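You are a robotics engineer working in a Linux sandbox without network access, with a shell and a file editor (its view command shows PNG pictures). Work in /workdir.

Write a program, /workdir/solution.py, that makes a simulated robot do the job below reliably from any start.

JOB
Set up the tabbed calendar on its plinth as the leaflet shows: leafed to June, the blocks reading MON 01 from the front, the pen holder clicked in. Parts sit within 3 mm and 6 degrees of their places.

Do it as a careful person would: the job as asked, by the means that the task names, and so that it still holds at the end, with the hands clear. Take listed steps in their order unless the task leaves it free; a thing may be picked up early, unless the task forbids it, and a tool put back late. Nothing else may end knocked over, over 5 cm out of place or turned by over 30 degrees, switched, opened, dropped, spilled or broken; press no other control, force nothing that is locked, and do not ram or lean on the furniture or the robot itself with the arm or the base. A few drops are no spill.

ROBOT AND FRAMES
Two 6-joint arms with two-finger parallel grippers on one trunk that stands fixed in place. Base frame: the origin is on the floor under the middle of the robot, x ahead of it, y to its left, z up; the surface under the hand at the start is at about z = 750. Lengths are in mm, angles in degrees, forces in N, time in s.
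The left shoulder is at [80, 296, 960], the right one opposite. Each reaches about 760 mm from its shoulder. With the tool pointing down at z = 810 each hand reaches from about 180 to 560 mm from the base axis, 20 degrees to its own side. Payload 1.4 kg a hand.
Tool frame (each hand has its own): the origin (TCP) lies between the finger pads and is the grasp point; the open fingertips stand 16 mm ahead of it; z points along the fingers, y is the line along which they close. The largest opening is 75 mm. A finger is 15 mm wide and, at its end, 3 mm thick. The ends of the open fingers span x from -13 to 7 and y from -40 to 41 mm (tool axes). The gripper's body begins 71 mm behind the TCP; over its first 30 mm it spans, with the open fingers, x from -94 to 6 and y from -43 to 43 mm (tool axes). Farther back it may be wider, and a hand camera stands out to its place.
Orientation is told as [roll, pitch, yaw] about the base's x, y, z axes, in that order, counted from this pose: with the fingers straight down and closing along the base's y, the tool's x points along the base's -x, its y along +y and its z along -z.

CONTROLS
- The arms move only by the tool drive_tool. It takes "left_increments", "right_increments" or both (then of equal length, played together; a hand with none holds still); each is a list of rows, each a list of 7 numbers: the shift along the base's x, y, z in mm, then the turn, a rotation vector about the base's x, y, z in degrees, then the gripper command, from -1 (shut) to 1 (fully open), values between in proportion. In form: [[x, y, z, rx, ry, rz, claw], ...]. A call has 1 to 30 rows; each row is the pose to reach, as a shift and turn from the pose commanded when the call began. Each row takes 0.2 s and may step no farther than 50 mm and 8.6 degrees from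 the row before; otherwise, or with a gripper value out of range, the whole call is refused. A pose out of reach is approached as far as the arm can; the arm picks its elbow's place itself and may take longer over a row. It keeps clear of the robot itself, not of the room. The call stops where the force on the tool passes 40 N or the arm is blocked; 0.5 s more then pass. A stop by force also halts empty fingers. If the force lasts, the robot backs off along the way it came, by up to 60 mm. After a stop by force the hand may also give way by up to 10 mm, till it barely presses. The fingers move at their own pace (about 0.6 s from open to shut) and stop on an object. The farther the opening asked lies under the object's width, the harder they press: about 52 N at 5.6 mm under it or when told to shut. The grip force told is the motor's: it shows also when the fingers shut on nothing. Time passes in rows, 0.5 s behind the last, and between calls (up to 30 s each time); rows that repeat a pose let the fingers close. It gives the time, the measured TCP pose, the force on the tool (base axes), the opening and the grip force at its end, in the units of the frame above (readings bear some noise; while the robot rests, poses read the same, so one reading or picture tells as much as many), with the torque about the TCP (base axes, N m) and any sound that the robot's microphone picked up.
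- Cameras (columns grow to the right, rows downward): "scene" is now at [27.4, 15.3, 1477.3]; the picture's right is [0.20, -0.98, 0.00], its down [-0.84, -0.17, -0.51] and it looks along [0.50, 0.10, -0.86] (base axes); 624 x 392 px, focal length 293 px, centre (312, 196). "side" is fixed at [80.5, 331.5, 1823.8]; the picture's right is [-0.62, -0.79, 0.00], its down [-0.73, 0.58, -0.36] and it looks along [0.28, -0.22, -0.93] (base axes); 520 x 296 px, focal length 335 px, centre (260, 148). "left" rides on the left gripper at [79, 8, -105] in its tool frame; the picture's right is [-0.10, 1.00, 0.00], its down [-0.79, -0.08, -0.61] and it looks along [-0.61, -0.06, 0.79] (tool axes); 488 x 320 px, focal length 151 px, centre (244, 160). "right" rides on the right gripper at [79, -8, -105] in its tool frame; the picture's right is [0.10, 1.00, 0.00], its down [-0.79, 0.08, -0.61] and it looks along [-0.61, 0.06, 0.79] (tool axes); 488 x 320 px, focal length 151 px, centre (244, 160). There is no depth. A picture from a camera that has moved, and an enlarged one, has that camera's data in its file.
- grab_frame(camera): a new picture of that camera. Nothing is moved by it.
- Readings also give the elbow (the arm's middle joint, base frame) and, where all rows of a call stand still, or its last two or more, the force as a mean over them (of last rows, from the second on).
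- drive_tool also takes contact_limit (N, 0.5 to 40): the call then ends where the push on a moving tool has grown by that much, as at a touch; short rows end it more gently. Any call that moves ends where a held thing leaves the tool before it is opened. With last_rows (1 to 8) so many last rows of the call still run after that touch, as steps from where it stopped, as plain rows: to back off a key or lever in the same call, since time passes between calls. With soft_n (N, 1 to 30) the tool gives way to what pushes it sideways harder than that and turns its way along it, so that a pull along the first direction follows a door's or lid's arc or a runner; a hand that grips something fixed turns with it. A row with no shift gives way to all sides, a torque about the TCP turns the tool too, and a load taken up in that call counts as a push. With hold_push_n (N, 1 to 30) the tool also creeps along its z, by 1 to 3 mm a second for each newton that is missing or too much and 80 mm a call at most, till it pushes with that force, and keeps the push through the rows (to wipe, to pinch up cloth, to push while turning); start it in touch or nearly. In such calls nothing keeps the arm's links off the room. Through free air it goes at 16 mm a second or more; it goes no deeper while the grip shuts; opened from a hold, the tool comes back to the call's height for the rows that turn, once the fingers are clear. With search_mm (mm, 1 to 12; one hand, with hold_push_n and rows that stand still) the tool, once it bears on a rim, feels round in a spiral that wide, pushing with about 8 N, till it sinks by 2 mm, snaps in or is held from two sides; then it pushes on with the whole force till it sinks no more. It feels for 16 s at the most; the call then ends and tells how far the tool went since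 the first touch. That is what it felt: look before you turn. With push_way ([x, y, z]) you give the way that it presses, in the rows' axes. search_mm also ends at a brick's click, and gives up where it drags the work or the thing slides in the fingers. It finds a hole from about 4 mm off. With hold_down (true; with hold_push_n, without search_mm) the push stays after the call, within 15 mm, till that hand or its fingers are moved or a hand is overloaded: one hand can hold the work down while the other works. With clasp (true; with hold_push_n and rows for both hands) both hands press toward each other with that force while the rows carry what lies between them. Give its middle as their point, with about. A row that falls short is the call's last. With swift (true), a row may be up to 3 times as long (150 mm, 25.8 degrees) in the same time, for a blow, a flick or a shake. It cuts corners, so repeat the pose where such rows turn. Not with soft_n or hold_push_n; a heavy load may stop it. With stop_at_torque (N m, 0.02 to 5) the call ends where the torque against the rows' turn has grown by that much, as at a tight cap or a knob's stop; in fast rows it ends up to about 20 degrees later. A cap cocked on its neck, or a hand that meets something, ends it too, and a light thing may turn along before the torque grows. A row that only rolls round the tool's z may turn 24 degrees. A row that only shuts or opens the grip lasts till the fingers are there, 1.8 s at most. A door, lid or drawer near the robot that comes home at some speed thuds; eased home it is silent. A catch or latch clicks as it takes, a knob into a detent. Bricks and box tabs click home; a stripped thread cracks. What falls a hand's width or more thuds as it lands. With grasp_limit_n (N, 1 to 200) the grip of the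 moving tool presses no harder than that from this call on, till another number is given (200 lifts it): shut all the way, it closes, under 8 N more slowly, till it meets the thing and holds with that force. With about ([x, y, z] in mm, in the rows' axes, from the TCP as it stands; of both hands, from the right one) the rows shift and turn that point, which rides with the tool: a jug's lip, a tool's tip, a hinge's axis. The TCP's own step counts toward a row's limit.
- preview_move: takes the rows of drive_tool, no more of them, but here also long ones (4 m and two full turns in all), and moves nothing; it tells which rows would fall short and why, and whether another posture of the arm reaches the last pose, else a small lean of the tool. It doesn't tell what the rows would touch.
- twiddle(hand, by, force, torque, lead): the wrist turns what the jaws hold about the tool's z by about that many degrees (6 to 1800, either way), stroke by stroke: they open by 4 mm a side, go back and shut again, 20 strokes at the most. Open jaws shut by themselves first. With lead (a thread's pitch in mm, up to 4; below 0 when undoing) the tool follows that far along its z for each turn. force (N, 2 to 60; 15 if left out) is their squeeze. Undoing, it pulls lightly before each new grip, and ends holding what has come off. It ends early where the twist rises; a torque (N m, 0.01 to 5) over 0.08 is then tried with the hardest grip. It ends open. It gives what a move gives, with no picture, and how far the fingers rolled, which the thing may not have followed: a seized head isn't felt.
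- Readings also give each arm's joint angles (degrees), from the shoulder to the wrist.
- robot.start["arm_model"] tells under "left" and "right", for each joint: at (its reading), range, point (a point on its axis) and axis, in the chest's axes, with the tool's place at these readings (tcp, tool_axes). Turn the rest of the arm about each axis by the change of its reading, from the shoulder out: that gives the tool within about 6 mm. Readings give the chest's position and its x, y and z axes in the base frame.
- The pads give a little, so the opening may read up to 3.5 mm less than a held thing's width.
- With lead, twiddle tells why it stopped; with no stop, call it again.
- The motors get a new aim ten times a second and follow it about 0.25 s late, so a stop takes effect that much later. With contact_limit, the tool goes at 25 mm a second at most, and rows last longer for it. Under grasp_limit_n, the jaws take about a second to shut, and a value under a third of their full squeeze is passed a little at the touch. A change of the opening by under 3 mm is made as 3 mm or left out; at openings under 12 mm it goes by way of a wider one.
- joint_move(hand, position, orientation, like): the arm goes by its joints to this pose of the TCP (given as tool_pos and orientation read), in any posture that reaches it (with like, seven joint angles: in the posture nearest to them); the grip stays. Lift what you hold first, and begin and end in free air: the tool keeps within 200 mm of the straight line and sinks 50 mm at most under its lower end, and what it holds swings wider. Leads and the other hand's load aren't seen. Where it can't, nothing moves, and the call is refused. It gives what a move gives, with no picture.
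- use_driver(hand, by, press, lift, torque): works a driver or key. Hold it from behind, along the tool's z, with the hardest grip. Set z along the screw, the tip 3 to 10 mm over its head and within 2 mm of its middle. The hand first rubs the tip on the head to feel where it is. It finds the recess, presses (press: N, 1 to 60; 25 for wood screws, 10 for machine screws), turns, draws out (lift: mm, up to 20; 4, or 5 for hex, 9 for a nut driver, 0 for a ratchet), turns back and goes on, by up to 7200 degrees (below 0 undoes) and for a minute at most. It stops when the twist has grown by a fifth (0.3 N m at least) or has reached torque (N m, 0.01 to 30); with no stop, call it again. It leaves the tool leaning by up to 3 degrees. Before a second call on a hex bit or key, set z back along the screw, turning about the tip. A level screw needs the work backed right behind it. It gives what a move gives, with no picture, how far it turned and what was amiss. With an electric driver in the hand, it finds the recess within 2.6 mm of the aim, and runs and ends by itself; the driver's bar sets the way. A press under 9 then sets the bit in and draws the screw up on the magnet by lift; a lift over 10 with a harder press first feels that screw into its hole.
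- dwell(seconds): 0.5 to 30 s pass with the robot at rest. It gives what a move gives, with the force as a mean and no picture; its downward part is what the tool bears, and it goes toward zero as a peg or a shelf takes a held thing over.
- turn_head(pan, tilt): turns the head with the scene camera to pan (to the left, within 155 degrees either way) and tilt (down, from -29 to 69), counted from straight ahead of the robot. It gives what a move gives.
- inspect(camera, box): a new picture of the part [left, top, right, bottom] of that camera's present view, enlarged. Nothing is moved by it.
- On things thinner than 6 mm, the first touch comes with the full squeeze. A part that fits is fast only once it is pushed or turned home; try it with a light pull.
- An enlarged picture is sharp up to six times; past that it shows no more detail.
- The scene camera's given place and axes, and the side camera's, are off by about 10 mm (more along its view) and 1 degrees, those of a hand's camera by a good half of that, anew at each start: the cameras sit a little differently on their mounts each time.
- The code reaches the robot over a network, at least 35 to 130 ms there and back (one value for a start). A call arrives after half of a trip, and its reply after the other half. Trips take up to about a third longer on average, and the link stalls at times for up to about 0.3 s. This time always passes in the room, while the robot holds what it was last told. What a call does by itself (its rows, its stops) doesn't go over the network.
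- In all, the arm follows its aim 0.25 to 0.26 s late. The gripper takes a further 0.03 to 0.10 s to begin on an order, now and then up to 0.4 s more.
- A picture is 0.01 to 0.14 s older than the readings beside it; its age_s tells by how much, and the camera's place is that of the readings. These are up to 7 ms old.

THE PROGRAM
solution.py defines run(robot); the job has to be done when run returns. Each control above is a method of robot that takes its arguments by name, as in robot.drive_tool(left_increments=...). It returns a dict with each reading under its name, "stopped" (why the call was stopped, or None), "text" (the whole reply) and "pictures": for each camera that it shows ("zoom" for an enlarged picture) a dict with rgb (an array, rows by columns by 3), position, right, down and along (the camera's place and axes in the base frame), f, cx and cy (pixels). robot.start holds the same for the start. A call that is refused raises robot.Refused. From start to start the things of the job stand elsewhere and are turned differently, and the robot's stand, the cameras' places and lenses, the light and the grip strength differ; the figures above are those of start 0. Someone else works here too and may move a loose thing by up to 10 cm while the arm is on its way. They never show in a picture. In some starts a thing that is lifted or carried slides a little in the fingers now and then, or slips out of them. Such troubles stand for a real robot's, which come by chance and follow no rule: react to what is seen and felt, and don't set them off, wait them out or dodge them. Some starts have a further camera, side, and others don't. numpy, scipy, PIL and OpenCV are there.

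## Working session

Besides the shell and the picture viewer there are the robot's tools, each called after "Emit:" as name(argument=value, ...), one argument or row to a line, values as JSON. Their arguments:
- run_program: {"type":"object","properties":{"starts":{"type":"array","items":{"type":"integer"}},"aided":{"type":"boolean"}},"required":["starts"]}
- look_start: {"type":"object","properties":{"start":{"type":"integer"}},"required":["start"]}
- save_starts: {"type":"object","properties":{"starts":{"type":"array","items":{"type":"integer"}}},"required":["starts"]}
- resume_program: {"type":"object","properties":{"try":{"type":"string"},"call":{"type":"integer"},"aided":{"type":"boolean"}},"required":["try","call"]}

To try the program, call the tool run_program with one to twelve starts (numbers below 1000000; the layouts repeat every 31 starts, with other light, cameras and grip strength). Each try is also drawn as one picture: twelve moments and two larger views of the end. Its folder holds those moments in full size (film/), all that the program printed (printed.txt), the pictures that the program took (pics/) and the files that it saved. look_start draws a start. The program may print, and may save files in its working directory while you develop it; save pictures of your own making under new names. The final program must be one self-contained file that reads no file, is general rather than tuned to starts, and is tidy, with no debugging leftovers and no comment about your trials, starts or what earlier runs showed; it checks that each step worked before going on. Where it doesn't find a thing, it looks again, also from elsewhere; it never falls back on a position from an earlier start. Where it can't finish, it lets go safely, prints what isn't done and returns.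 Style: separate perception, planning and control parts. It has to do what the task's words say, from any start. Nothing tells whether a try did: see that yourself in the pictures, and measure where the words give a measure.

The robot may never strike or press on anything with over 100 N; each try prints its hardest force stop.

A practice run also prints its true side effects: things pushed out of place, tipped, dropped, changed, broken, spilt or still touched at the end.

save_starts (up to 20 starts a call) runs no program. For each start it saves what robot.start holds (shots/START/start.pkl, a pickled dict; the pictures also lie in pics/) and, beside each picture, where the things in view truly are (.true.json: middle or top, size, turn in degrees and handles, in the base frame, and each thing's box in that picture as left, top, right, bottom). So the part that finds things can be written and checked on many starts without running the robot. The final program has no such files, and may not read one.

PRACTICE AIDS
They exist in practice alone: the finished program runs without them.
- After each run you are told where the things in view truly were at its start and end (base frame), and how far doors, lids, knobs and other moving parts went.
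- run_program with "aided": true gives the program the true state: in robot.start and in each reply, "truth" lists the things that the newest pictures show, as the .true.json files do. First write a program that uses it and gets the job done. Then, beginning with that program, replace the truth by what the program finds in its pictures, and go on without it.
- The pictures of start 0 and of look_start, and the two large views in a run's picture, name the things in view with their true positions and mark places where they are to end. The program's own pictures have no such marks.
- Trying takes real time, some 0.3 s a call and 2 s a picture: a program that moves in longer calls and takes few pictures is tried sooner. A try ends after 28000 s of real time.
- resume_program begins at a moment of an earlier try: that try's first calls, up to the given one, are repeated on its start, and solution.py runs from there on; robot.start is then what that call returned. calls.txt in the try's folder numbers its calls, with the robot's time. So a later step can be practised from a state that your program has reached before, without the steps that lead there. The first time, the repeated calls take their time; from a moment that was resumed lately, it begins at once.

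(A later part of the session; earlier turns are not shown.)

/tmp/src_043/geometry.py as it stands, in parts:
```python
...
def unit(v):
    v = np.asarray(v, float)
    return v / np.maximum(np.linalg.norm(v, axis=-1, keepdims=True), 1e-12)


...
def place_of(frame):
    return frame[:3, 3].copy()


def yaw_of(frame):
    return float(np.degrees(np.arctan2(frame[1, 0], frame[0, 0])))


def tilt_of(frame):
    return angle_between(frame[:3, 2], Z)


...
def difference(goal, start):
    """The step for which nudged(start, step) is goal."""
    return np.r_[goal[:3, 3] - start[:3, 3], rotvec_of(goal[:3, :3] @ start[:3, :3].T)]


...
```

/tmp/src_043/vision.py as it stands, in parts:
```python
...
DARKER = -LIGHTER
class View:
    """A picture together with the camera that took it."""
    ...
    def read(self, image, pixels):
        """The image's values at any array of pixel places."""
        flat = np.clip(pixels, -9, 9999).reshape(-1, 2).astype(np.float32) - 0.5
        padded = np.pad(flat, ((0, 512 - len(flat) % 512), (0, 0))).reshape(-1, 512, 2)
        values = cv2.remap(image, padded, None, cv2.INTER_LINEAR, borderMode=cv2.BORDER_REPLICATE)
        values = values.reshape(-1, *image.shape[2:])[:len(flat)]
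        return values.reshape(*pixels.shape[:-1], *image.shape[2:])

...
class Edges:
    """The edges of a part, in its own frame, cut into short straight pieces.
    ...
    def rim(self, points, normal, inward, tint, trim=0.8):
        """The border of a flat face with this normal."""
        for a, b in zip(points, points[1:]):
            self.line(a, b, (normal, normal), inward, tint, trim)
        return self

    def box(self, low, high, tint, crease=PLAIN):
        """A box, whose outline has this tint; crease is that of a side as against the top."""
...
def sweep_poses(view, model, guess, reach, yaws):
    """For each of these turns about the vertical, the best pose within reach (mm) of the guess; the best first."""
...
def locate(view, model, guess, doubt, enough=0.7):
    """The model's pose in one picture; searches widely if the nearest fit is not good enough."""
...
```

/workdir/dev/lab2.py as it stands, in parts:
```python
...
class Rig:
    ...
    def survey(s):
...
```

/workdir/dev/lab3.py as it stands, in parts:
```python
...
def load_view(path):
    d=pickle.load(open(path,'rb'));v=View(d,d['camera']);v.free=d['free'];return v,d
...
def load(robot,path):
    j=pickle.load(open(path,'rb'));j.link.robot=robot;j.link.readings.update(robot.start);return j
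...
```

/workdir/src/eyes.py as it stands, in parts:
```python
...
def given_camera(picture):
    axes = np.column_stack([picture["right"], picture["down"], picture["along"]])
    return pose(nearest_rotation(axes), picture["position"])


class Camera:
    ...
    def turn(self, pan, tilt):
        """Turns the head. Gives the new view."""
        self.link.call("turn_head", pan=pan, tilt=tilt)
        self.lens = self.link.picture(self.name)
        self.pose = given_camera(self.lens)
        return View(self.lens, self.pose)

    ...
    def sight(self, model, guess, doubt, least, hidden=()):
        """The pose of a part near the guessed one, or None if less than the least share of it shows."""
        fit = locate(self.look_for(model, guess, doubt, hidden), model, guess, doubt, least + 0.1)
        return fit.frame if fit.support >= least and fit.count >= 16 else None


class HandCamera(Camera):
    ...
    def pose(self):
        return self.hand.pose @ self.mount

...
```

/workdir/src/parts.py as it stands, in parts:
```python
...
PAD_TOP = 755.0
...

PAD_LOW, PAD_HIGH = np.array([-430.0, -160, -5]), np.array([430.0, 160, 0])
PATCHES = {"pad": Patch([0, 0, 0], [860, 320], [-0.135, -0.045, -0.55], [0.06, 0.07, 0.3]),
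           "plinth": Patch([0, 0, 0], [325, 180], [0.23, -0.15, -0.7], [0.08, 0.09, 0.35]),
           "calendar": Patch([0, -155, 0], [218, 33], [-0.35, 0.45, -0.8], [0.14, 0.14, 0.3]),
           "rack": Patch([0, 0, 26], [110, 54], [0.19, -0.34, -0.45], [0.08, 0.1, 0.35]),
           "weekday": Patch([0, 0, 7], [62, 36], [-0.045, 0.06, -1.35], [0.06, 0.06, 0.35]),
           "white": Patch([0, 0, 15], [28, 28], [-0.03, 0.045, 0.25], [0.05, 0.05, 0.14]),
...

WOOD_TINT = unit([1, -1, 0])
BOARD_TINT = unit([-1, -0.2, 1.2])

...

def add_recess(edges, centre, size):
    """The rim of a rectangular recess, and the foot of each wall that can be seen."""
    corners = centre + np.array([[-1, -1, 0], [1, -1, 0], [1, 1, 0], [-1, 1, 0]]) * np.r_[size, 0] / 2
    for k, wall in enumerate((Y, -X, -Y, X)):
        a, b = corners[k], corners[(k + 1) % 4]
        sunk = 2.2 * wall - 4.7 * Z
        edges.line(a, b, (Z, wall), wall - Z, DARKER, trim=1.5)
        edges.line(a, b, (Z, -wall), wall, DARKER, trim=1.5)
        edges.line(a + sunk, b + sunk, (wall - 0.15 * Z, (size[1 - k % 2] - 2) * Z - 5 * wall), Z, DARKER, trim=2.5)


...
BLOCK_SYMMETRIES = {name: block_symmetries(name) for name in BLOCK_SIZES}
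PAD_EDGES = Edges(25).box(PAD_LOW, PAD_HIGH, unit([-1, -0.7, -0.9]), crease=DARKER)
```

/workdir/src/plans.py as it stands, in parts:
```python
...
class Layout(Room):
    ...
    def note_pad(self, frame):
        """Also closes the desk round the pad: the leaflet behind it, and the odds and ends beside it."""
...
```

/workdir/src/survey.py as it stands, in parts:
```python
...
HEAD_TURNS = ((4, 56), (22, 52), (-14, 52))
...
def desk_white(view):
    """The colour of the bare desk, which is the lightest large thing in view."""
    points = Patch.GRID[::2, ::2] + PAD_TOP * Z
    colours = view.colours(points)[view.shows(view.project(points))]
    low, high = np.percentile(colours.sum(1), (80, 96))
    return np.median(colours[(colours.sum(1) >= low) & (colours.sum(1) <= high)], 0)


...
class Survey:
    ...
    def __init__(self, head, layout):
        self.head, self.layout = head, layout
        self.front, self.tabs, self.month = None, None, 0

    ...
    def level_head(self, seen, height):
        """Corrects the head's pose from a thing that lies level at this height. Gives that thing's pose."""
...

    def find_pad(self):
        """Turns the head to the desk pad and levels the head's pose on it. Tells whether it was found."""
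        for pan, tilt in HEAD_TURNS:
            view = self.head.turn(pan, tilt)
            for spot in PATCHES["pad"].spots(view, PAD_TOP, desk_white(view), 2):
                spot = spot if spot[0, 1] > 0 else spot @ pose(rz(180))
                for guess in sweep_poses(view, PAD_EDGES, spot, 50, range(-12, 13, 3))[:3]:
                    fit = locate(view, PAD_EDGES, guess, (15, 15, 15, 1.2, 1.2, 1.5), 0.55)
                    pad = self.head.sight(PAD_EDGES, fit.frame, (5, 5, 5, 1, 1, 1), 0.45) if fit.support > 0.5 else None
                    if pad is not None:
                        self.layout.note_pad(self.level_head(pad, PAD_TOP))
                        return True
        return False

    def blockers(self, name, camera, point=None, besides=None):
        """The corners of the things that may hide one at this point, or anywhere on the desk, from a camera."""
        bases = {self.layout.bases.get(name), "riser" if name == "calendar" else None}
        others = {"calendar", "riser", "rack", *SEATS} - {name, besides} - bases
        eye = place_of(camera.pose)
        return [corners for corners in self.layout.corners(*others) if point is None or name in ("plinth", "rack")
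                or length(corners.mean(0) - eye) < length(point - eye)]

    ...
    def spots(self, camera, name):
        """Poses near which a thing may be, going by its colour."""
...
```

View /tmp/a.png

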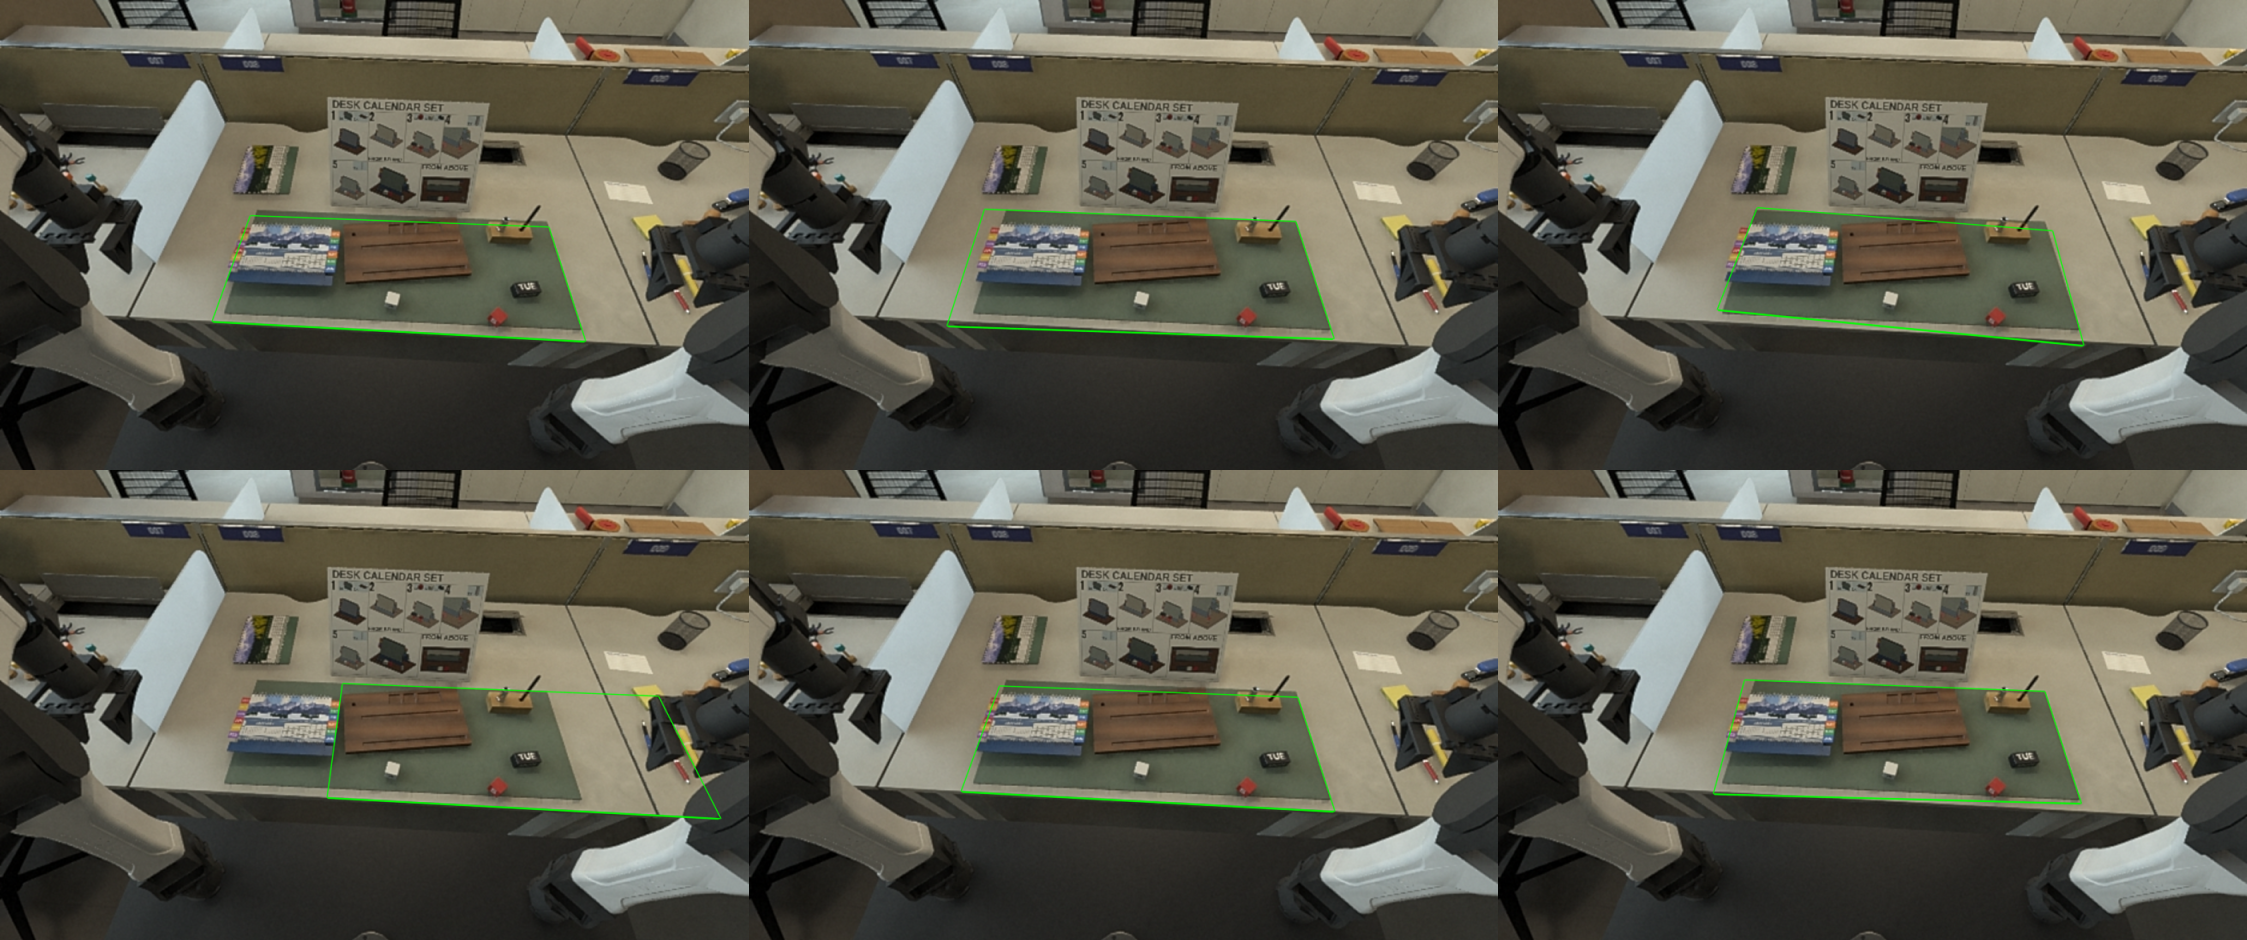

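```bash
cd /workdir && cat > /tmp/t1.py <<'E'
from lab3 import *
import glob
views=[]
for n in range(20):
    d=pickle.load(open(f'/workdir/shots/{n}/start.pkl','rb'));p=d['pictures']['scene'];views.append((f's{n}',View(p,given_camera(p))))
for f in sorted(glob.glob('/workdir/runs/038_start*/mosaic.pkl')):
    p=pickle.load(open(f,'rb'))['whole'];views.append((f.split('/')[3],View(p,given_camera(p))))
for f in sorted(glob.glob('/workdir/runs/04*/dbg_001_find_pad.png')):
    views.append((f.split('/')[3],load_view(os.path.dirname(f)+'/view_001.pkl')[0]))
tint=unit([-1,-0.7,-0.9])
def outline():
    e=Edges(25);c=np.array([[-430,-160,-2],[430,-160,-2],[430,160,0],[-430,160,0.]]);c[:2,2]=-5
    for k,inw in enumerate((Y,-X,-Y,X)): e.rim([c[k],c[(k+1)%4]],Z,inw,tint)
    return e
M=outline()
from multiprocessing import Pool
def one(k):
    name,view=views[k];out=[]
    for model in (PAD_EDGES,M):
        fits=[]
        for spot in PATCHES['pad'].spots(view,PAD_TOP,desk_white(view),2):
            spot = spot if spot[0, 1] > 0 else spot @ pose(rz(180))
            for guess in sweep_poses(view,model,spot,50,range(-12,13,3))[:3]:
                fits.append((locate(view,model,guess,(15,15,15,1.2,1.2,1.5),0.75),spot))
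        b,sp=max(fits,key=lambda f:f[0].support)
        out.append(' '.join(f'{f.support:.2f}' for f,_ in fits)+f' | {place_of(b.frame)} {yaw_of(b.frame):.0f} t{tilt_of(b.frame):.1f} spot{difference(sp,b.frame)[[0,1,5]]}')
    return name,out
cv2.setNumThreads(0)
with Pool(os.cpu_count()) as p:
    for name,out in p.map(one,range(len(views))): print(name.ljust(12),out[0].ljust(90),out[1])
E
nproc; time ./py /tmp/t1.py
```

```text
2
s0           0.64 0.64 0.65 0.50 0.35 0.20 | [455.9 148.4 745.2] -90 t0.3 spot[-5.9  0.6 -0.3]          0.88 0.88 0.88 0.61 0.59 0.60 | [454.4 148.7 748.3] -90 t0.5 spot[-4.4  0.3 -0.3]
s1           0.62 0.61 0.62 0.49 0.44 0.43 | [421.2 109.2 762.8] -90 t0.9 spot[ 1.8  0.8 -0.4]          0.84 0.84 0.85 0.64 0.58 0.62 | [420.2 108.9 764.9] -90 t0.9 spot[ 2.8  1.1 -0.4]
s2           0.44 0.43 0.42 0.44 0.44 0.49 | [ 413.  -248.7  787.4] -89 t0.5 spot[-41.  -49.3  -0.9]    0.84 0.84 0.22 0.20 0.55 0.54 | [452.  -39.3 732.9] -89 t0.7 spot[-56.   -3.7   7.5]
s3           0.61 0.42 0.61 0.45 0.11 0.12 | [465.8  89.5 749.8] -90 t1.1 spot[-3.8 -0.5  0.2]          0.83 0.83 0.83 0.71 0.69 0.15 | [464.3  89.4 752.9] -90 t1.5 spot[-2.3 -0.4  0.2]
s4           0.62 0.62 0.62 0.42 0.41 0.46 | [433.2 -29.8 756.5] -89 t0.1 spot[-1.2 -1.2 -0.8]          0.85 0.85 0.85 0.59 0.63 0.58 | [431.8 -29.8 759.6] -89 t0.4 spot[ 0.2 -1.2 -0.8]
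s5           0.39 0.35 0.38 0.41 0.41 0.41 | [ 385.8 -109.1  780.7] -90 t0.9 spot[28.2 12.1 -0. ]       0.87 0.87 0.86 0.63 0.64 0.65 | [422.  154.2 737.2] -89 t1.2 spot[-11.    6.8  -0.6]
s6           0.62 0.61 0.61 0.45 0.42 0.42 | [469.9  98.9 760.3] -89 t1.0 spot[ 1.1  2.1 -0.6]          0.84 0.84 0.83 0.57 0.55 0.57 | [468.4  99.  763.3] -89 t1.0 spot[ 2.6  2.  -0.6]
s7           0.62 0.20 0.23 0.15 0.14 0.14 | [445.   96.  763.1] -89 t1.0 spot[-91.  -49.   14.4]       0.23 0.84 0.26 0.16 0.13 0.14 | [443.6  95.9 766.1] -89 t0.8 spot[-89.6 -48.9  14.4]
s8           0.62 0.40 0.40 0.48 0.48 0.48 | [418.3 -49.5 745.5] -90 t0.6 spot[-4.3 -2.5 -0.1]          0.84 0.82 0.17 0.67 0.61 0.61 | [417.  -49.6 748.7] -90 t1.1 spot[-3.  -2.4 -0.1]
s9           0.49 0.60 0.49 0.39 0.36 0.25 | [426.1  73.4 739.3] -90 t1.3 spot[-6.1  3.6  0.1]          0.83 0.83 0.83 0.61 0.61 0.51 | [424.8  73.5 742.2] -90 t1.7 spot[-4.8  3.5  0.1]
s10          0.68 0.68 0.26 0.12 0.12 0.13 | [449.   83.2 764. ] -90 t0.9 spot[ 4.  -0.2  0.4]          0.94 0.94 0.94 0.15 0.60 0.15 | [447.5  83.4 766.9] -90 t0.5 spot[ 5.5 -0.4  0.4]
s11          0.60 0.60 0.60 0.48 0.47 0.18 | [420.4 108.2 757.3] -90 t0.4 spot[-0.4  1.8 -0.1]          0.82 0.82 0.82 0.53 0.54 0.52 | [419.1 108.2 760.3] -90 t0.8 spot[ 0.9  1.8 -0.1]
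s12          0.59 0.58 0.58 0.36 0.33 0.34 | [365.7  48.6 764.9] -91 t1.2 spot[3.3 1.4 0.6]             0.79 0.79 0.78 0.52 0.52 0.51 | [364.7  48.6 767.8] -91 t1.7 spot[4.3 1.4 0.6]
s13          0.62 0.43 0.62 0.09 0.16 0.08 | [376.7 -61.6 751.1] -91 t1.0 spot[-4.7 -2.4  0.7]          0.84 0.82 0.82 0.51 0.14 0.18 | [375.5 -61.6 754.1] -91 t1.4 spot[-3.5 -2.4  0.6]
s14          0.61 0.61 0.61 0.13 0.10 0.09 | [487.5 153.5 769.7] -91 t0.8 spot[-61.5 -34.5  10.3]       0.84 0.83 0.84 0.14 0.14 0.18 | [485.7 153.5 773. ] -91 t0.6 spot[-59.7 -34.5  10.2]
s15          0.65 0.65 0.64 0.41 0.39 0.26 | [440.2  -1.1 768.1] -90 t0.5 spot[ 6.8 -2.9  0.1]          0.87 0.87 0.88 0.59 0.59 0.55 | [438.8  -1.1 771.2] -90 t0.2 spot[ 8.2 -2.9  0.1]
s16          0.63 0.63 0.63 0.37 0.37 0.46 | [404.   97.3 738.9] -91 t0.3 spot[-11.    6.7   1.2]       0.85 0.85 0.85 0.61 0.62 0.62 | [403.   97.3 741.3] -91 t0.4 spot[-10.    6.7   1.2]
s17          0.42 0.34 0.42 0.50 0.50 0.51 | [ 401.  -231.5  769.2] -89 t1.6 spot[  7.  -48.5  -1.1]    0.84 0.18 0.84 0.60 0.59 0.59 | [432.7  -6.8 725. ] -90 t1.1 spot[-21.7 -15.2  -0.1]
s18          0.69 0.69 0.68 0.42 0.36 0.21 | [452.7   6.4 749.8] -89 t0.9 spot[-2.7  4.6 -0.5]          0.95 0.95 0.95 0.77 0.65 0.76 | [451.2   6.3 752.8] -89 t0.7 spot[-1.2  4.7 -0.6]
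s19          0.54 0.40 0.53 0.45 0.45 0.45 | [501.2 -40.1 746.7] -90 t0.5 spot[-6.2  3.1  0.2]          0.74 0.72 0.74 0.54 0.30 0.52 | [499.3 -41.  750.1] -90 t0.9 spot[-4.3  4.   0.1]
038_start31  0.68 0.68 0.70 0.21 0.09 0.12 | [470.4 146.4 755.7] -89 t1.2 spot[-2.4 -0.4 -0.9]          0.94 0.94 0.94 0.74 0.11 0.15 | [467.2 148.9 759.6] -90 t1.2 spot[ 0.8 -2.9 -0.4]
038_start33  0.69 0.69 0.29 0.45 0.48 0.12 | [446.1 -44.6 768.3] -89 t1.1 spot[-74.1  -4.4  -0.8]       0.94 0.27 0.94 0.60 0.74 0.18 | [444.7 -44.4 771.3] -89 t0.7 spot[-72.7  -4.6  -0.8]
038_start34  0.68 0.68 0.68 0.48 0.11 0.09 | [474.8 101.  764.8] -90 t0.5 spot[ 5.2 -0.  -0.1]          0.93 0.85 0.93 0.71 0.12 0.10 | [473.1 101.  767.9] -90 t0.6 spot[ 6.9 -0.  -0.2]
038_start36  0.68 0.68 0.68 0.09 0.13 0.09 | [429.3 102.  762.2] -91 t0.7 spot[ 2.7 -4.   1.4]          0.91 0.91 0.91 0.65 0.15 0.55 | [427.9 102.3 765.1] -91 t0.8 spot[ 4.1 -4.3  1.4]
038_start39  0.67 0.39 0.45 0.53 0.54 0.53 | [417.  -53.3 757.5] -91 t0.2 spot[ 0.  -1.7  0.6]          0.91 0.91 0.91 0.72 0.61 0.63 | [415.6 -53.4 760.6] -91 t0.7 spot[ 1.4 -1.6  0.6]
038_start42  0.68 0.68 0.69 0.49 0.51 0.21 | [424.9  97.2 742.1] -90 t1.2 spot[-4.9 -2.2  0.1]          0.93 0.93 0.93 0.73 0.71 0.63 | [423.7  97.4 745.1] -90 t1.6 spot[-3.7 -2.4  0.1]
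038_start43  0.69 0.69 0.69 0.53 0.53 0.50 | [381.4  40.4 751.6] -91 t0.8 spot[-0.4  0.6  1.4]          0.95 0.95 0.95 0.65 0.65 0.62 | [380.4  40.8 754.5] -91 t0.2 spot[0.6 0.2 1.4]
038_start45  0.69 0.69 0.69 0.51 0.51 0.51 | [488.1 157.9 748.9] -90 t0.2 spot[-5.1 -2.9  0. ]          0.94 0.94 0.94 0.64 0.64 0.64 | [486.4 158.1 752. ] -90 t0.2 spot[-3.4 -3.1  0. ]
038_start46  0.68 0.68 0.68 0.38 0.44 0.28 | [441.2 -10.5 766.8] -90 t0.7 spot[ 5.8 -5.5  0.3]          0.93 0.93 0.93 0.64 0.63 0.64 | [439.8 -10.4 769.8] -90 t0.3 spot[ 7.2 -5.6  0.3]
038_start48  0.70 0.70 0.70 0.55 0.38 0.22 | [434.2 -13.3 759.7] -91 t0.5 spot[ 3.8 -2.7  0.6]          0.94 0.94 0.94 0.63 0.62 0.62 | [432.7 -13.3 762.9] -91 t0.1 spot[ 5.3 -2.7  0.6]
038_start49  0.67 0.67 0.67 0.16 0.14 0.21 | [439.9   4.6 770.7] -91 t0.7 spot[-55.9 -38.6   9.5]       0.91 0.91 0.91 0.23 0.20 0.13 | [438.5   4.7 773.6] -91 t0.2 spot[-54.5 -38.7   9.5]
038_start50  0.68 0.67 0.67 0.15 0.09 0.09 | [491.8 -56.6 754.6] -89 t0.4 spot[-2.8 -1.4 -0.5]          0.92 0.91 0.92 0.73 0.54 0.18 | [490.1 -56.8 757.7] -89 t0.6 spot[-1.1 -1.2 -0.6]
040_start0   0.68 0.68 0.68 0.51 0.41 0.20 | [455.3 145.8 745.8] -90 t0.3 spot[-5.3 -2.8 -0.3]          0.94 0.95 0.94 0.64 0.64 0.64 | [453.8 145.9 748.9] -90 t0.4 spot[-3.8 -2.9 -0.3]
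040_start13  0.69 0.69 0.69 0.45 0.36 0.36 | [377.4 -62.5 751.7] -91 t1.0 spot[-2.4 -1.5  0.7]          0.94 0.88 0.94 0.71 0.69 0.71 | [376.3 -62.5 754.7] -91 t1.4 spot[-1.3 -1.5  0.7]
041_start0   0.67 0.67 0.67 0.52 0.49 0.22 | [455.2 145.8 745.8] -90 t0.3 spot[-5.2  0.2 -0.3]          0.88 0.93 0.93 0.64 0.64 0.64 | [453.7 145.9 748.9] -90 t0.5 spot[-3.7  0.1 -0.3]
041_start13  0.69 0.69 0.69 0.39 0.36 0.37 | [377.4 -62.6 751.6] -91 t1.0 spot[-2.4 -1.4  0.7]          0.94 0.95 0.94 0.71 0.71 0.72 | [376.4 -62.8 754.2] -91 t1.4 spot[-1.4 -1.2  0.7]
047_start12  0.69 0.69 0.62 0.48 0.48 0.27 | [364.3  49.8 765.3] -91 t1.2 spot[4.7 0.2 0.5]             0.95 0.94 0.93 0.61 0.61 0.63 | [363.3  49.7 768. ] -91 t1.7 spot[5.7 0.3 0.5]
047_start15  0.69 0.69 0.69 0.45 0.41 0.28 | [440.   -0.3 768.2] -90 t0.5 spot[ 7.  -0.7  0.1]          0.86 0.93 0.93 0.62 0.62 0.63 | [438.5  -0.1 771.2] -90 t0.2 spot[ 8.5 -0.9  0.1]
047_start2   0.44 0.42 0.29 0.53 0.54 0.15 | [ 422.7 -297.5  772.4] -89 t1.9 spot[-53.7  11.5  -0.9]    0.20 0.36 0.21 0.16 0.15 0.66 | [ 455.1 -292.3  740.4] -89 t1.5 spot[-86.1   6.3  -1.2]
047_start5   0.40 0.39 0.70 0.35 0.37 0.13 | [428.9 154.4 736. ] -89 t0.7 spot[-8.9  0.6 -0.6]          0.88 0.96 0.22 0.67 0.66 0.19 | [427.6 154.4 739. ] -89 t1.1 spot[-7.6  0.6 -0.6]
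real	1m59.027s
user	3m51.418s
sys	0m2.990s
```

```bash
cd /workdir && python3 - <<'E'
import re
p='src/parts.py';s=open(p).read()
s=s.replace('''PAD_EDGES = Edges(25).box(PAD_LOW, PAD_HIGH, unit([-1, -0.7, -0.9]), crease=DARKER)''','''PAD_EDGES = pad_edges()''')
s=s.replace('''PAD_LOW, PAD_HIGH = np.array([-430.0, -160, -5]), np.array([430.0, 160, 0])
''','''PAD_CORNERS = np.array([[-430.0, -160, 0], [430, -160, 0], [430, 160, 0], [-430, 160, 0]])
PAD_THICKNESS = 5.0
''')
s=s.replace('''def add_recess(edges, centre, size):''','''def pad_edges():
    """The pad's outline against the desk; in front, that is its lower edge."""
    edges = Edges(25)
    for k, inward in enumerate((Y, -X, -Y, X)):
        edges.rim(PAD_CORNERS[[k, (k + 1) % 4]] - (k == 0) * PAD_THICKNESS * Z, Z, inward, PAD_TINT)
    return edges


def add_recess(edges, centre, size):''')
s=s.replace('''WOOD_TINT = unit([1, -1, 0])
''','''PAD_TINT = unit([-1, -0.7, -0.9])
WOOD_TINT = unit([1, -1, 0])
''')
open(p,'w').write(s)
p='src/survey.py';s=open(p).read()
old=s[s.index('    def find_pad(self):'):s.index('    def blockers(')]
new='''    def find_pad(self):
        """Turns the head to the desk pad and levels the head's pose on it. Tells whether it was found."""
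        for _ in HEAD_TURNS:
            view = self.head.turn(*next(self.turns))
            spots = (spot @ pose(rz(180 * (spot[0, 1] < 0))) for spot in PATCHES["pad"].spots(view, PAD_TOP, desk_white(view), 2))
            for spot, reach in itertools.product(spots, (50, 110)):
                for guess in sweep_poses(view, PAD_EDGES, spot, reach, range(-16, 17, 4))[:2]:
                    fit = locate(view, PAD_EDGES, guess, (15, 15, 15, 1.2, 1.2, 1.5), 0.75)
                    pad = self.head.sight(PAD_EDGES, fit.frame, (5, 5, 5, 1, 1, 1), 0.75) if fit.support > 0.8 else None
                    if pad is not None:
                        self.layout.note_pad(self.level_head(pad, PAD_TOP))
                        return True
        return False

'''
s=s.replace(old,new)
s=s.replace("        self.head, self.layout = head, layout\n","        self.head, self.layout, self.turns = head, layout, itertools.cycle(HEAD_TURNS)\n")
open(p,'w').write(s)
E
grep -n "PAD_LOW\|PAD_HIGH" -r src/*.py dev/*.py
cat > /tmp/t1.py <<'E'
from lab3 import *
import glob
views=[]
for n in range(20):
    d=pickle.load(open(f'/workdir/shots/{n}/start.pkl','rb'));p=d['pictures']['scene'];views.append((f's{n}',View(p,given_camera(p))))
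for f in sorted(glob.glob('/workdir/runs/038_start*/mosaic.pkl')):
    p=pickle.load(open(f,'rb'))['whole'];views.append((f.split('/')[3],View(p,given_camera(p))))
for f in sorted(glob.glob('/workdir/runs/04*/dbg_001_find_pad.png')):
    views.append((f.split('/')[3],load_view(os.path.dirname(f)+'/view_001.pkl')[0]))
from multiprocessing import Pool
def one(k):
    name,view=views[k];out=[];t=time.time()
    spots = (spot @ pose(rz(180 * (spot[0, 1] < 0))) for spot in PATCHES["pad"].spots(view, PAD_TOP, desk_white(view), 2))
    for spot, reach in itertools.product(spots, (50, 110)):
        for guess in sweep_poses(view, PAD_EDGES, spot, reach, range(-16, 17, 4))[:2]:
            fit = locate(view, PAD_EDGES, guess, (15, 15, 15, 1.2, 1.2, 1.5), 0.75);out.append(round(fit.support,2))
            if fit.support>.8: return name,out,place_of(fit.frame),round(yaw_of(fit.frame)),round(time.time()-t,1)
    return name,out
cv2.setNumThreads(0)
with Pool(2) as p:
    for r in p.map(one,range(len(views))): print(*r)
E
time ./py /tmp/t1.py
```

```text
s0 [0.87] [455.9 148.5 745.3] -90 1.1
s1 [0.84] [421.1 109.2 762.8] -90 0.9
s2 [0.84] [453.5 -39.  729.6] -89 0.9
s3 [0.83] [465.8  89.4 749.8] -90 0.9
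s4 [0.84] [433.2 -29.7 756.5] -89 0.9
s5 [0.85] [423.3 154.3 734.2] -89 1.0
s6 [0.83] [469.9  98.8 760.3] -89 0.9
s7 [0.25, 0.31, 0.85] [445.   96.4 763.1] -89 1.7
s8 [0.84] [418.3 -49.5 745.5] -90 0.9
s9 [0.82] [426.   73.6 739.4] -90 0.9
s10 [0.93] [449.   83.1 764. ] -90 0.8
s11 [0.81] [420.4 108.1 757.3] -90 0.9
s12 [0.8, 0.79, 0.22, 0.24, 0.52, 0.22, 0.29, 0.22]
s13 [0.84] [376.6 -61.6 751. ] -91 0.9
s14 [0.83] [487.4 154.  769.9] -91 0.9
s15 [0.87] [440.2  -1.1 768.2] -90 0.9
s16 [0.85] [404.   97.1 738.8] -91 0.9
s17 [0.84] [434.1  -6.8 721.8] -90 0.9
s18 [0.94] [452.6   6.4 749.8] -89 0.8
s19 [0.74, 0.73, 0.74, 0.73, 0.55, 0.29, 0.55, 0.18]
038_start31 [0.93] [468.7 148.8 756.6] -90 0.8
038_start33 [0.94] [446.1 -44.5 768.3] -89 0.9
038_start34 [0.93] [474.7 101.1 764.9] -90 0.8
038_start36 [0.93] [429.3 102.1 762.2] -91 0.8
038_start39 [0.91] [417.  -53.3 757.5] -91 0.8
038_start42 [0.93] [424.9  97.3 742.1] -90 0.8
038_start43 [0.94] [381.4  40.5 751.6] -91 0.8
038_start45 [0.94] [488.  157.9 748.9] -90 0.8
038_start46 [0.93] [441.2 -10.5 766.8] -90 0.8
038_start48 [0.96] [434.1 -13.3 759.8] -91 0.8
038_start49 [0.91] [439.9   4.7 770.6] -91 0.9
038_start50 [0.91] [491.8 -56.6 754.6] -89 0.8
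040_start0 [0.87] [452.8 148.1 750.8] -90 0.8
040_start13 [0.94] [377.4 -62.6 751.7] -91 0.8
041_start0 [0.87] [453.1 147.8 750.1] -90 0.8
041_start13 [0.94] [377.4 -62.6 751.6] -91 0.8
047_start12 [0.94] [364.3  49.7 765.3] -91 0.8
047_start15 [0.94] [440.3  -0.9 767.5] -90 0.8
047_start2 [0.22, 0.43, 0.94] [453.9 -35.6 730.4] -89 1.7
047_start5 [0.9] [425.8 157.3 742.8] -89 0.8
real	0m22.630s
user	0m41.351s
sys	0m1.049s
```

```bash
cd /workdir && python3 --version; ./sm 047_start12; ./tr 047_start12 440 520
```

```text
Python 3.13.15
== 047_start12
plinth_faces_front False call 52 t 60.3 
turn_plinth None call 89 t 109.6 
plinth_faces_front False call 91 t 113.7 
turn_plinth None call 125 t 147.7 
stand_calendar None call 188 t 229.0 
calendar_stands True [-0.4 3.8 0. ] m0 call 192 t 237.1 cale[-0.4 4.7 -0.8] 0/76
shows_june True [-4.3 -0.6 0. ] m5 call 254 t 338.9 cale[-4.4 -0.3 -0.8] -1/76
calendar_is_centred False [-4.3 -0.6 0. ] m5 call 255 t 338.9 cale[-4.4 -0.3 -0.8] -1/76
nudge_calendar None call 265 t 352.1 
calendar_is_centred False [-3.1 -0.6 0. ] m5 call 266 t 352.1 cale[-2.4 -0.3 -0.8] 0/76
nudge_calendar None call 279 t 367.6 
calendar_is_centred False [-2.1 -0.6 0. ] m5 call 280 t 367.6 cale[-1.4 -0.3 -0.8] 0/76
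nudge_calendar None call 289 t 380.4 
calendar_is_centred True [-0.6 -0.6 0. ] m5 call 290 t 380.4 cale[-0.4 -0.3 -0.8] 0/76
hover weekday right true-believed [1.5 1. -0.1] tilt 8 9 toolz [-0.2 0.1 -1. ] grip [-0.1 -0.2 3.6 0.1 2.1 -0.2] call 314
is_seated_weekday True [0.3 -0.4 -0.1 -2.3 -3. -1.1] call 327
hover white right true-believed [1.8 1.3 0.1] tilt 12 12 toolz [-0.1 0.6 -0.8] grip [-0.4 -2.1 2.1 0.4 -0.1 0. ] call 383
 HALT right right hand out of reach, approached as far as the arm can row 2 (row 2: the arm would meet the robot's body; short by 8.0 mm and 1.0 degrees) [57.8 26.7 119.6
 HALT right right hand out of reach, approached as far as the arm can row 3 (row 3: the arm would meet the robot's body; short by 8.0 mm and 4.0 degrees) [57.2 29.4 113.5
 HALT right right hand out of reach, approached as far as the arm can row 1 (row 1: the arm would meet the robot's body; short by 11.0 mm and 1.0 degrees) [57.2 30.1 112.
 HALT right right hand out of reach, approached as far as the arm can row 1 (row 1: the arm can't take that pose from this posture; short by 0.0 mm and 4.0 degrees) [57.3
is_seated_white True [-0.7 -0.8 -0. -0.2 0.2 0.1] call 396
hover red right true-believed [1.8 0.1 1.4] tilt 10 12 toolz [0.1 0.2 -1. ] grip [-0.4 -0.1 0.9 -0. 0.7 -0.1] call 424
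 HALT right right hand out of reach, approached as far as the arm can row 1 (row 1: the arm can't take that pose from this posture; short by 0.0 mm and 3.0 degrees) [50.6
is_seated_red True [1.1 0.4 -0. -2.9 0.2 0. ] call 437
hover holder right true-believed [2.1 0.9 -3.6] tilt 15 14 toolz [-0.2 0.2 -1. ] grip [0.6 0.1 -1.7 -0.1 0.5 -0. ] call 468
 HALT right stopped in row 2 (right hand): the force on the tool passed its limit at 43 N (the readings are from after the stop); the commanded pose is now the measured o
is_seated_holder True [0.7 0.7 0.5 2.3 2. -0. ] call 485
hover pen right true-believed [3.7 -2.9 -0.2] tilt 1 0 toolz [-0.3 0.1 -1. ] grip [-0.4 0. -0.6 0. -0.3 0. ] call 519
is_seated_pen True [2.2 0.1 0.2 0.1 0.4 -0. ] call 529
shows_june True [-0.6 -0.6 0. ] m5 call 530 t 650.6 cube[-0.3 -0.6 -0.3] 0/0 cale[-0.4 0.7 -0.8] 0/76 bloc[0.6 0.4 -0.3] 0/0 cube[0.7 1.4 -0.3] 0/0 pen[2.9 -0.6 1. ] 136/
calendar_is_centred True [-0.6 -0.7 0. ] m5 call 531 t 650.6 cube[-0.3 -0.6 -0.3] 0/0 cale[-0.4 0.7 -0.8] 0/76 bloc[0.6 0.4 -0.3] 0/0 cube[0.7 1.4 -0.3] 0/0 pen[2.9 -0.6 
is_seated_weekday True [0.4 -0.5 -0.1 -2.4 -3.3 -1.3] call 533
is_seated_white True [-0.6 -0.9 -0. -0.3 0.2 0.1] call 535
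is_seated_red True [1.1 0.3 -0.1 -3.1 0.3 0.1] call 537
is_seated_holder True [0.1 -0.5 -0.2 1.1 2.9 -0. ] call 540
is_seated_pen True [2.2 0. 0.1 0.1 0.4 -0. ] call 543
END cube[-0.3 -0.6 -0.3] 0/0 cale[-0.4 0.7 -0.8] 0/76 bloc[0.6 0.4 -0.3] 0/0 cube[0.7 1.4 -0.3] 0/0 pen[2.9 -0.6 1. ] 136/0 hold[1.9 -0.6 1. ] 87/3
441 554.7 r 1 grasp/open_to [233.3, -506.7, 1005.8] [-2.6, -2.8, -0.9] w 41.9 0.0 F [2.0, -0.7, 1.4] 
442 559.5 r 18 grasp/go [468.8, -227.7, 865.4] [-1.8, -3.2, 44.4] w 41.9 0.1 F [-6.7, -0.8, -1.1] 
445 560.5 r 1 close_in/glide [472.8, -228.8, 840.0] [-2.7, -3.5, 44.7] w 41.9 0.0 F [2.7, 0.7, 1.6] 
446 561.3 r 1 settle/settle [471.4, -231.3, 840.5] [-2.8, -3.8, 44.1] w 41.9 0.0 F [1.3, -0.2, -1.1] 
447 562.1 r 1 settle/settle [474.1, -231.5, 838.3] [-4.1, -3.9, 44.3] w 41.9 0.0 F [5.1, 0.7, 0.4] 
448 562.9 r 1 settle/settle [470.1, -234.9, 838.1] [-3.7, -3.0, 43.9] w 41.9 0.0 F [-4.0, -0.6, -0.8] 
449 563.6 r 1 settle/settle [473.4, -231.9, 839.1] [-4.2, -3.6, 44.3] w 41.9 0.0 F [-3.2, -1.3, -1.3] 
 settled False [0.7 -2.4 2.3 0.5 1.4 -0.3]
450 564.6 r 2 close_in/glide [476.4, -232.6, 816.8] [-3.3, -3.4, 44.1] w 41.9 0.0 F [-4.0, -1.3, 0.8] 
451 565.4 r 1 settle/settle [476.4, -234.4, 816.9] [-3.3, -3.3, 43.9] w 41.9 0.0 F [2.7, 1.2, 0.3] 
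452 566.2 r 1 settle/settle [475.1, -233.4, 816.8] [-3.1, -3.0, 44.0] w 41.9 0.0 F [1.2, 1.0, 0.9] 
 settled True [-0.5 -1. -0.2 0.2 0.2 -0. ]
453 567.1 r 1 grasp/open_to [475.1, -233.0, 817.0] [-3.1, -3.1, 44.1] w 17.6 55.8 F [3.4, 1.2, 0.8] 
454 568.5 r 4 lift/glide [469.2, -233.2, 861.4] [-3.2, -3.3, 44.2] w 17.6 56.4 F [-2.6, -1.2, -3.0] 
456 573.2 r 18 bring/go [338.7, -135.6, 909.1] [-3.0, 0.3, 123.8] w 17.6 56.1 F [3.5, 2.0, 0.4] 
457 574.6 r 4 bring/go [355.5, -121.9, 848.2] [-2.5, 0.7, 134.4] w 17.6 55.7 F [0.0, 0.7, 1.6] 
458 575.4 r 1 settle/settle [351.7, -125.2, 848.0] [-1.4, 0.6, 133.8] w 17.6 55.6 F [-2.7, -1.1, -1.8] 
 settled True [1.5 -0.6 0.3 0.6 -0.8 0.5]
461 578.3 r 9 bring/glide [352.3, -125.5, 819.5] [-17.8, 0.1, 134.4] w 17.6 55.8 F [2.2, 2.2, -0.7] 
462 579.2 r 1 settle/settle [350.8, -129.9, 821.5] [-17.0, -0.1, 133.8] w 17.6 55.4 F [-1.6, -1.7, -1.3] 
463 580.0 r 1 settle/settle [348.1, -124.1, 822.1] [-17.0, -0.1, 134.9] w 17.6 56.4 F [0.2, -0.3, 0.2] 
464 580.8 r 1 settle/settle [351.3, -128.2, 823.0] [-16.8, -0.1, 134.1] w 17.6 55.9 F [-3.2, -0.9, -0.3] 
 settled False [-1.9 -0.8 -1.1 0.7 -1.1 0.3]
466 581.6 r 1 bring/glide [352.3, -124.4, 821.1] [-18.7, 0.0, 133.3] w 17.6 56.7 F [2.6, 0.1, 0.7] 
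467 582.4 r 1 settle/settle [348.3, -129.4, 814.5] [-16.6, 0.2, 134.6] w 17.6 56.2 F [-1.2, -0.5, -1.2] 
468 583.2 r 1 settle/settle [348.7, -128.0, 818.4] [-17.3, 0.0, 133.7] w 17.6 55.9 F [1.1, 0.1, -3.2] 
 settled True [0.5 -0.1 -0.6 0.5 -0.7 0.5]
469 584.6 r 4 press/press [348.0, -127.8, 812.1] [-17.4, 0.2, 134.5] w 17.6 56.0 F [-4.7, -0.4, 14.9] 
 pressed [-0. -0. -1.5] off goal [-0.9 0.5 4.9 -0.6 0.5 0.3] true [0.9 -0.6 37. ] (88.0, 16)
470 586.1 r 5 press/press [341.6, -135.0, 809.0] [-18.6, -0.1, 134.0] w 17.6 56.1 F [-1.1, 3.3, 6.2] 
 pressed [-2.1 -2.1 -1.5] off goal [1.1 1.8 2.4 0.5 -0.2 -0.3] true [5.9 -5.6 34. ] (87.0, 17)
471 587.6 r 4 press/press [348.0, -127.0, 807.4] [-3.0, -0.1, 134.2] w 17.6 55.5 F [-3.0, -2.1, 3.6] 
 pressed [-1.1 -1.1 -3. ] off goal [-0.3 1.8 2.8 0. 0.4 -0.2] true [0.9 -0.6 34. ] (88.0, 2)
472 588.9 r 3 press/press [347.4, -124.4, 801.3] [-3.5, -0.1, 134.5] w 17.6 56.0 F [-2.4, -2.3, 11.2] snap
 pressed [-0. -0. -7.] off goal [-1.1 2. 2. 0.4 0.1 0.1] true [0.9 -0.6 28. ] (88.0, 2)
473 589.8 r 1 press_home/relax [348.5, -127.5, 802.1] [-5.8, 0.7, 134.4] w 17.6 55.7 F [-0.7, 3.7, 16.9] 
474 591.1 r 1 press_home/open_to [349.4, -128.0, 797.2] [-5.9, 0.8, 134.6] w 18.5 5.0 F [-1.5, 1.3, 11.7] 
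475 592.5 r 2 press/press [346.1, -129.4, 792.5] [-7.3, 1.2, 134.6] w 19.1 6.1 F [-5.4, 0.7, 30.4] 
 pressed [-0. -0. -5.] off goal [-2.4 -1.9 2.2 0.7 -1.4 0.2] true [1.9 -0.6 29. ] (87.0, 4)
476 593.5 r 2 press/press [346.0, -129.4, 791.4] [-7.1, 0.8, 134.5] w 19.1 6.3 F [-8.5, -0.9, 35.2] 
 pressed [-0. -0. -12.] off goal [-2.5 -1.9 1.1 0.8 -1. 0.1] true [1.9 -0.6 29. ] (87.0, 4)
477 594.7 r 2 press/press [349.2, -128.0, 798.4] [-7.9, 1.8, 134.6] w 18.9 4.6 F [0.1, 0.6, 7.1] stopped in row 2 (right hand): the force on the tool passed its limit at 
 pressed [-0. -0. -20.] off goal [0.8 -0.5 8. 0.7 -2.3 0.3] true [1.9 -0.6 29. ] (87.0, 4)
478 595.5 r 1 leave/relax [349.2, -127.7, 798.5] [-7.9, 1.7, 134.6] w 18.9 5.6 F [-1.3, 0.7, 8.0] stops so far:1, the hardest at 43 N
479 597.3 r 1 leave/open_to [350.5, -126.8, 799.6] [-8.2, 2.0, 134.7] w 38.0 0.0 F [-0.7, 0.5, 0.5] stops so far:1, the hardest at 43 N
480 598.6 r 4 leave/glide [344.4, -130.1, 837.0] [-6.9, 1.2, 134.8] w 38.0 0.1 F [-0.6, 0.2, -2.3] stops so far:1, the hardest at 43 N
481 602.9 r 18 park/go [250.3, -490.6, 1002.6] [-1.3, -3.7, 3.0] w 38.0 0.0 F [0.6, 0.1, -0.6] stops so far:1, the hardest at 43 N
482 603.6 r 1 park/go [239.6, -495.7, 1009.6] [-1.2, -3.8, -1.0] w 38.0 0.0 F [-1.5, 2.3, -3.8] stops so far:1, the hardest at 43 N
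489 609.1 r 1 grasp/open_to [239.3, -495.5, 1009.7] [-1.2, -3.7, -1.1] w 33.8 0.1 F [-0.8, 1.1, -1.5] stops so far:1, the hardest at 43 N
490 611.8 r 10 grasp/go [472.2, -278.9, 927.9] [5.6, -17.0, -61.5] w 33.8 0.1 F [-7.1, -0.7, -1.8] stops so far:1, the hardest at 43 N
493 613.0 r 2 close_in/glide [470.1, -291.0, 891.1] [3.6, -16.8, -61.0] w 33.8 0.0 F [0.1, 0.0, 1.7] stops so far:1, the hardest at 43 N
494 613.7 r 1 settle/settle [473.0, -290.8, 895.8] [3.7, -16.8, -61.5] w 33.8 0.0 F [-5.2, 1.1, -0.6] stops so far:1, the hardest at 43 N
495 614.5 r 1 settle/settle [476.8, -292.8, 895.1] [4.5, -17.4, -61.3] w 33.8 0.0 F [4.6, 0.1, 0.4] stops so far:1, the hardest at 43 N
496 615.3 r 1 settle/settle [472.8, -292.3, 893.9] [3.9, -17.0, -61.8] w 33.8 0.1 F [6.6, 0.6, 1.0] stops so far:1, the hardest at 43 N
497 616.0 r 1 settle/settle [472.6, -292.1, 893.9] [3.8, -17.0, -61.3] w 33.8 0.0 F [-1.6, -0.3, -1.1] stops so far:1, the hardest at 43 N
 settled True [1.3 -0.1 1.6 0.2 0.8 -0.1]
498 617.3 r 3 close_in/glide [471.1, -292.7, 853.6] [2.9, -16.3, -61.2] w 33.8 0.0 F [-0.9, -0.2, 1.2] stops so far:1, the hardest at 43 N
499 618.2 r 1 settle/settle [476.9, -293.3, 861.1] [4.6, -17.1, -61.7] w 33.8 0.1 F [6.5, 0.4, 0.0] stops so far:1, the hardest at 43 N
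500 619.0 r 1 settle/settle [474.6, -291.7, 857.0] [3.9, -16.8, -61.2] w 33.8 0.1 F [-3.7, 0.3, -0.5] stops so far:1, the hardest at 43 N
 settled True [-0.5 -0.6 0.1 -0. 0.8 -0.3]
501 620.0 r 1 grasp/open_to [474.3, -291.8, 856.0] [3.7, -16.7, -61.2] w 8.8 55.8 F [-2.5, 0.6, -0.4] stops so far:1, the hardest at 43 N
502 621.8 r 6 lift/glide [474.0, -292.3, 927.5] [4.0, -16.9, -61.3] w 8.8 56.2 F [0.6, 0.4, -1.9] stops so far:1, the hardest at 43 N
504 626.1 r 18 bring/go [384.5, -173.8, 945.8] [2.5, -13.1, 29.9] w 8.8 56.1 F [3.0, 1.5, 1.8] stops so far:1, the hardest at 43 N
505 628.7 r 9 bring/go [349.1, -126.5, 950.7] [0.7, -17.5, 74.4] w 8.8 56.8 F [5.3, 2.3, 0.0] stops so far:1, the hardest at 43 N
506 629.4 r 1 settle/settle [349.3, -129.6, 950.1] [-0.1, -16.4, 74.6] w 8.8 56.0 F [3.1, 0.4, 0.7] stops so far:1, the hardest at 43 N
507 630.2 r 1 settle/settle [349.1, -130.4, 948.6] [-0.7, -15.9, 74.4] w 8.8 55.9 F [2.7, 0.7, 0.3] stops so far:1, the hardest at 43 N
 settled True [0.9 1.8 -0.9 0.6 -0.9 0.2]
510 631.6 r 3 bring/glide [351.1, -135.5, 925.5] [-1.0, -17.4, 75.1] w 8.8 55.8 F [4.3, 2.5, 0.4] stops so far:1, the hardest at 43 N
511 632.4 r 1 settle/settle [349.6, -131.5, 918.6] [-0.1, -16.8, 74.9] w 8.8 55.7 F [-4.1, -2.9, -1.5] stops so far:1, the hardest at 43 N
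512 633.2 r 1 settle/settle [351.3, -132.8, 927.4] [-1.1, -17.6, 74.9] w 8.8 56.5 F [2.7, 1.9, 0.0] stops so far:1, the hardest at 43 N
513 633.9 r 1 settle/settle [350.0, -131.0, 926.2] [-0.9, -17.6, 75.2] w 8.8 55.8 F [1.0, 0.3, 0.8] stops so far:1, the hardest at 43 N
 settled True [-0. -0.8 -1.7 0.1 -0.3 -0.1]
515 634.9 r 1 bring/glide [349.0, -132.5, 921.4] [-1.1, -18.2, 74.9] w 8.8 55.7 F [4.1, 2.9, 1.4] stops so far:1, the hardest at 43 N
516 635.7 r 1 settle/settle [347.7, -131.1, 917.2] [-0.6, -17.8, 75.5] w 8.6 56.3 F [-4.1, -3.2, -2.4] stops so far:1, the hardest at 43 N
517 636.5 r 1 settle/settle [349.2, -132.9, 921.1] [-1.1, -18.3, 75.2] w 8.6 56.8 F [-1.7, -0.6, -1.6] stops so far:1, the hardest at 43 N
518 637.2 r 1 settle/settle [347.9, -131.3, 919.3] [-0.8, -18.1, 75.4] w 8.6 55.9 F [0.0, -1.1, -0.4] stops so far:1, the hardest at 43 N
519 638.0 r 1 settle/settle [348.7, -132.5, 919.9] [-0.8, -18.2, 75.1] w 8.6 56.9 F [1.2, 1.0, 0.1] stops so far:1, the hardest at 43 N
 settled True [0.1 -0. -0.2 -0.2 -0.4 -0. ]
520 638.8 r 1 set_down/open_to [348.8, -132.6, 919.9] [-0.8, -18.2, 75.1] w 9.4 7.6 F [-1.4, 0.0, -1.4] stops so far:1, the hardest at 43 N
```

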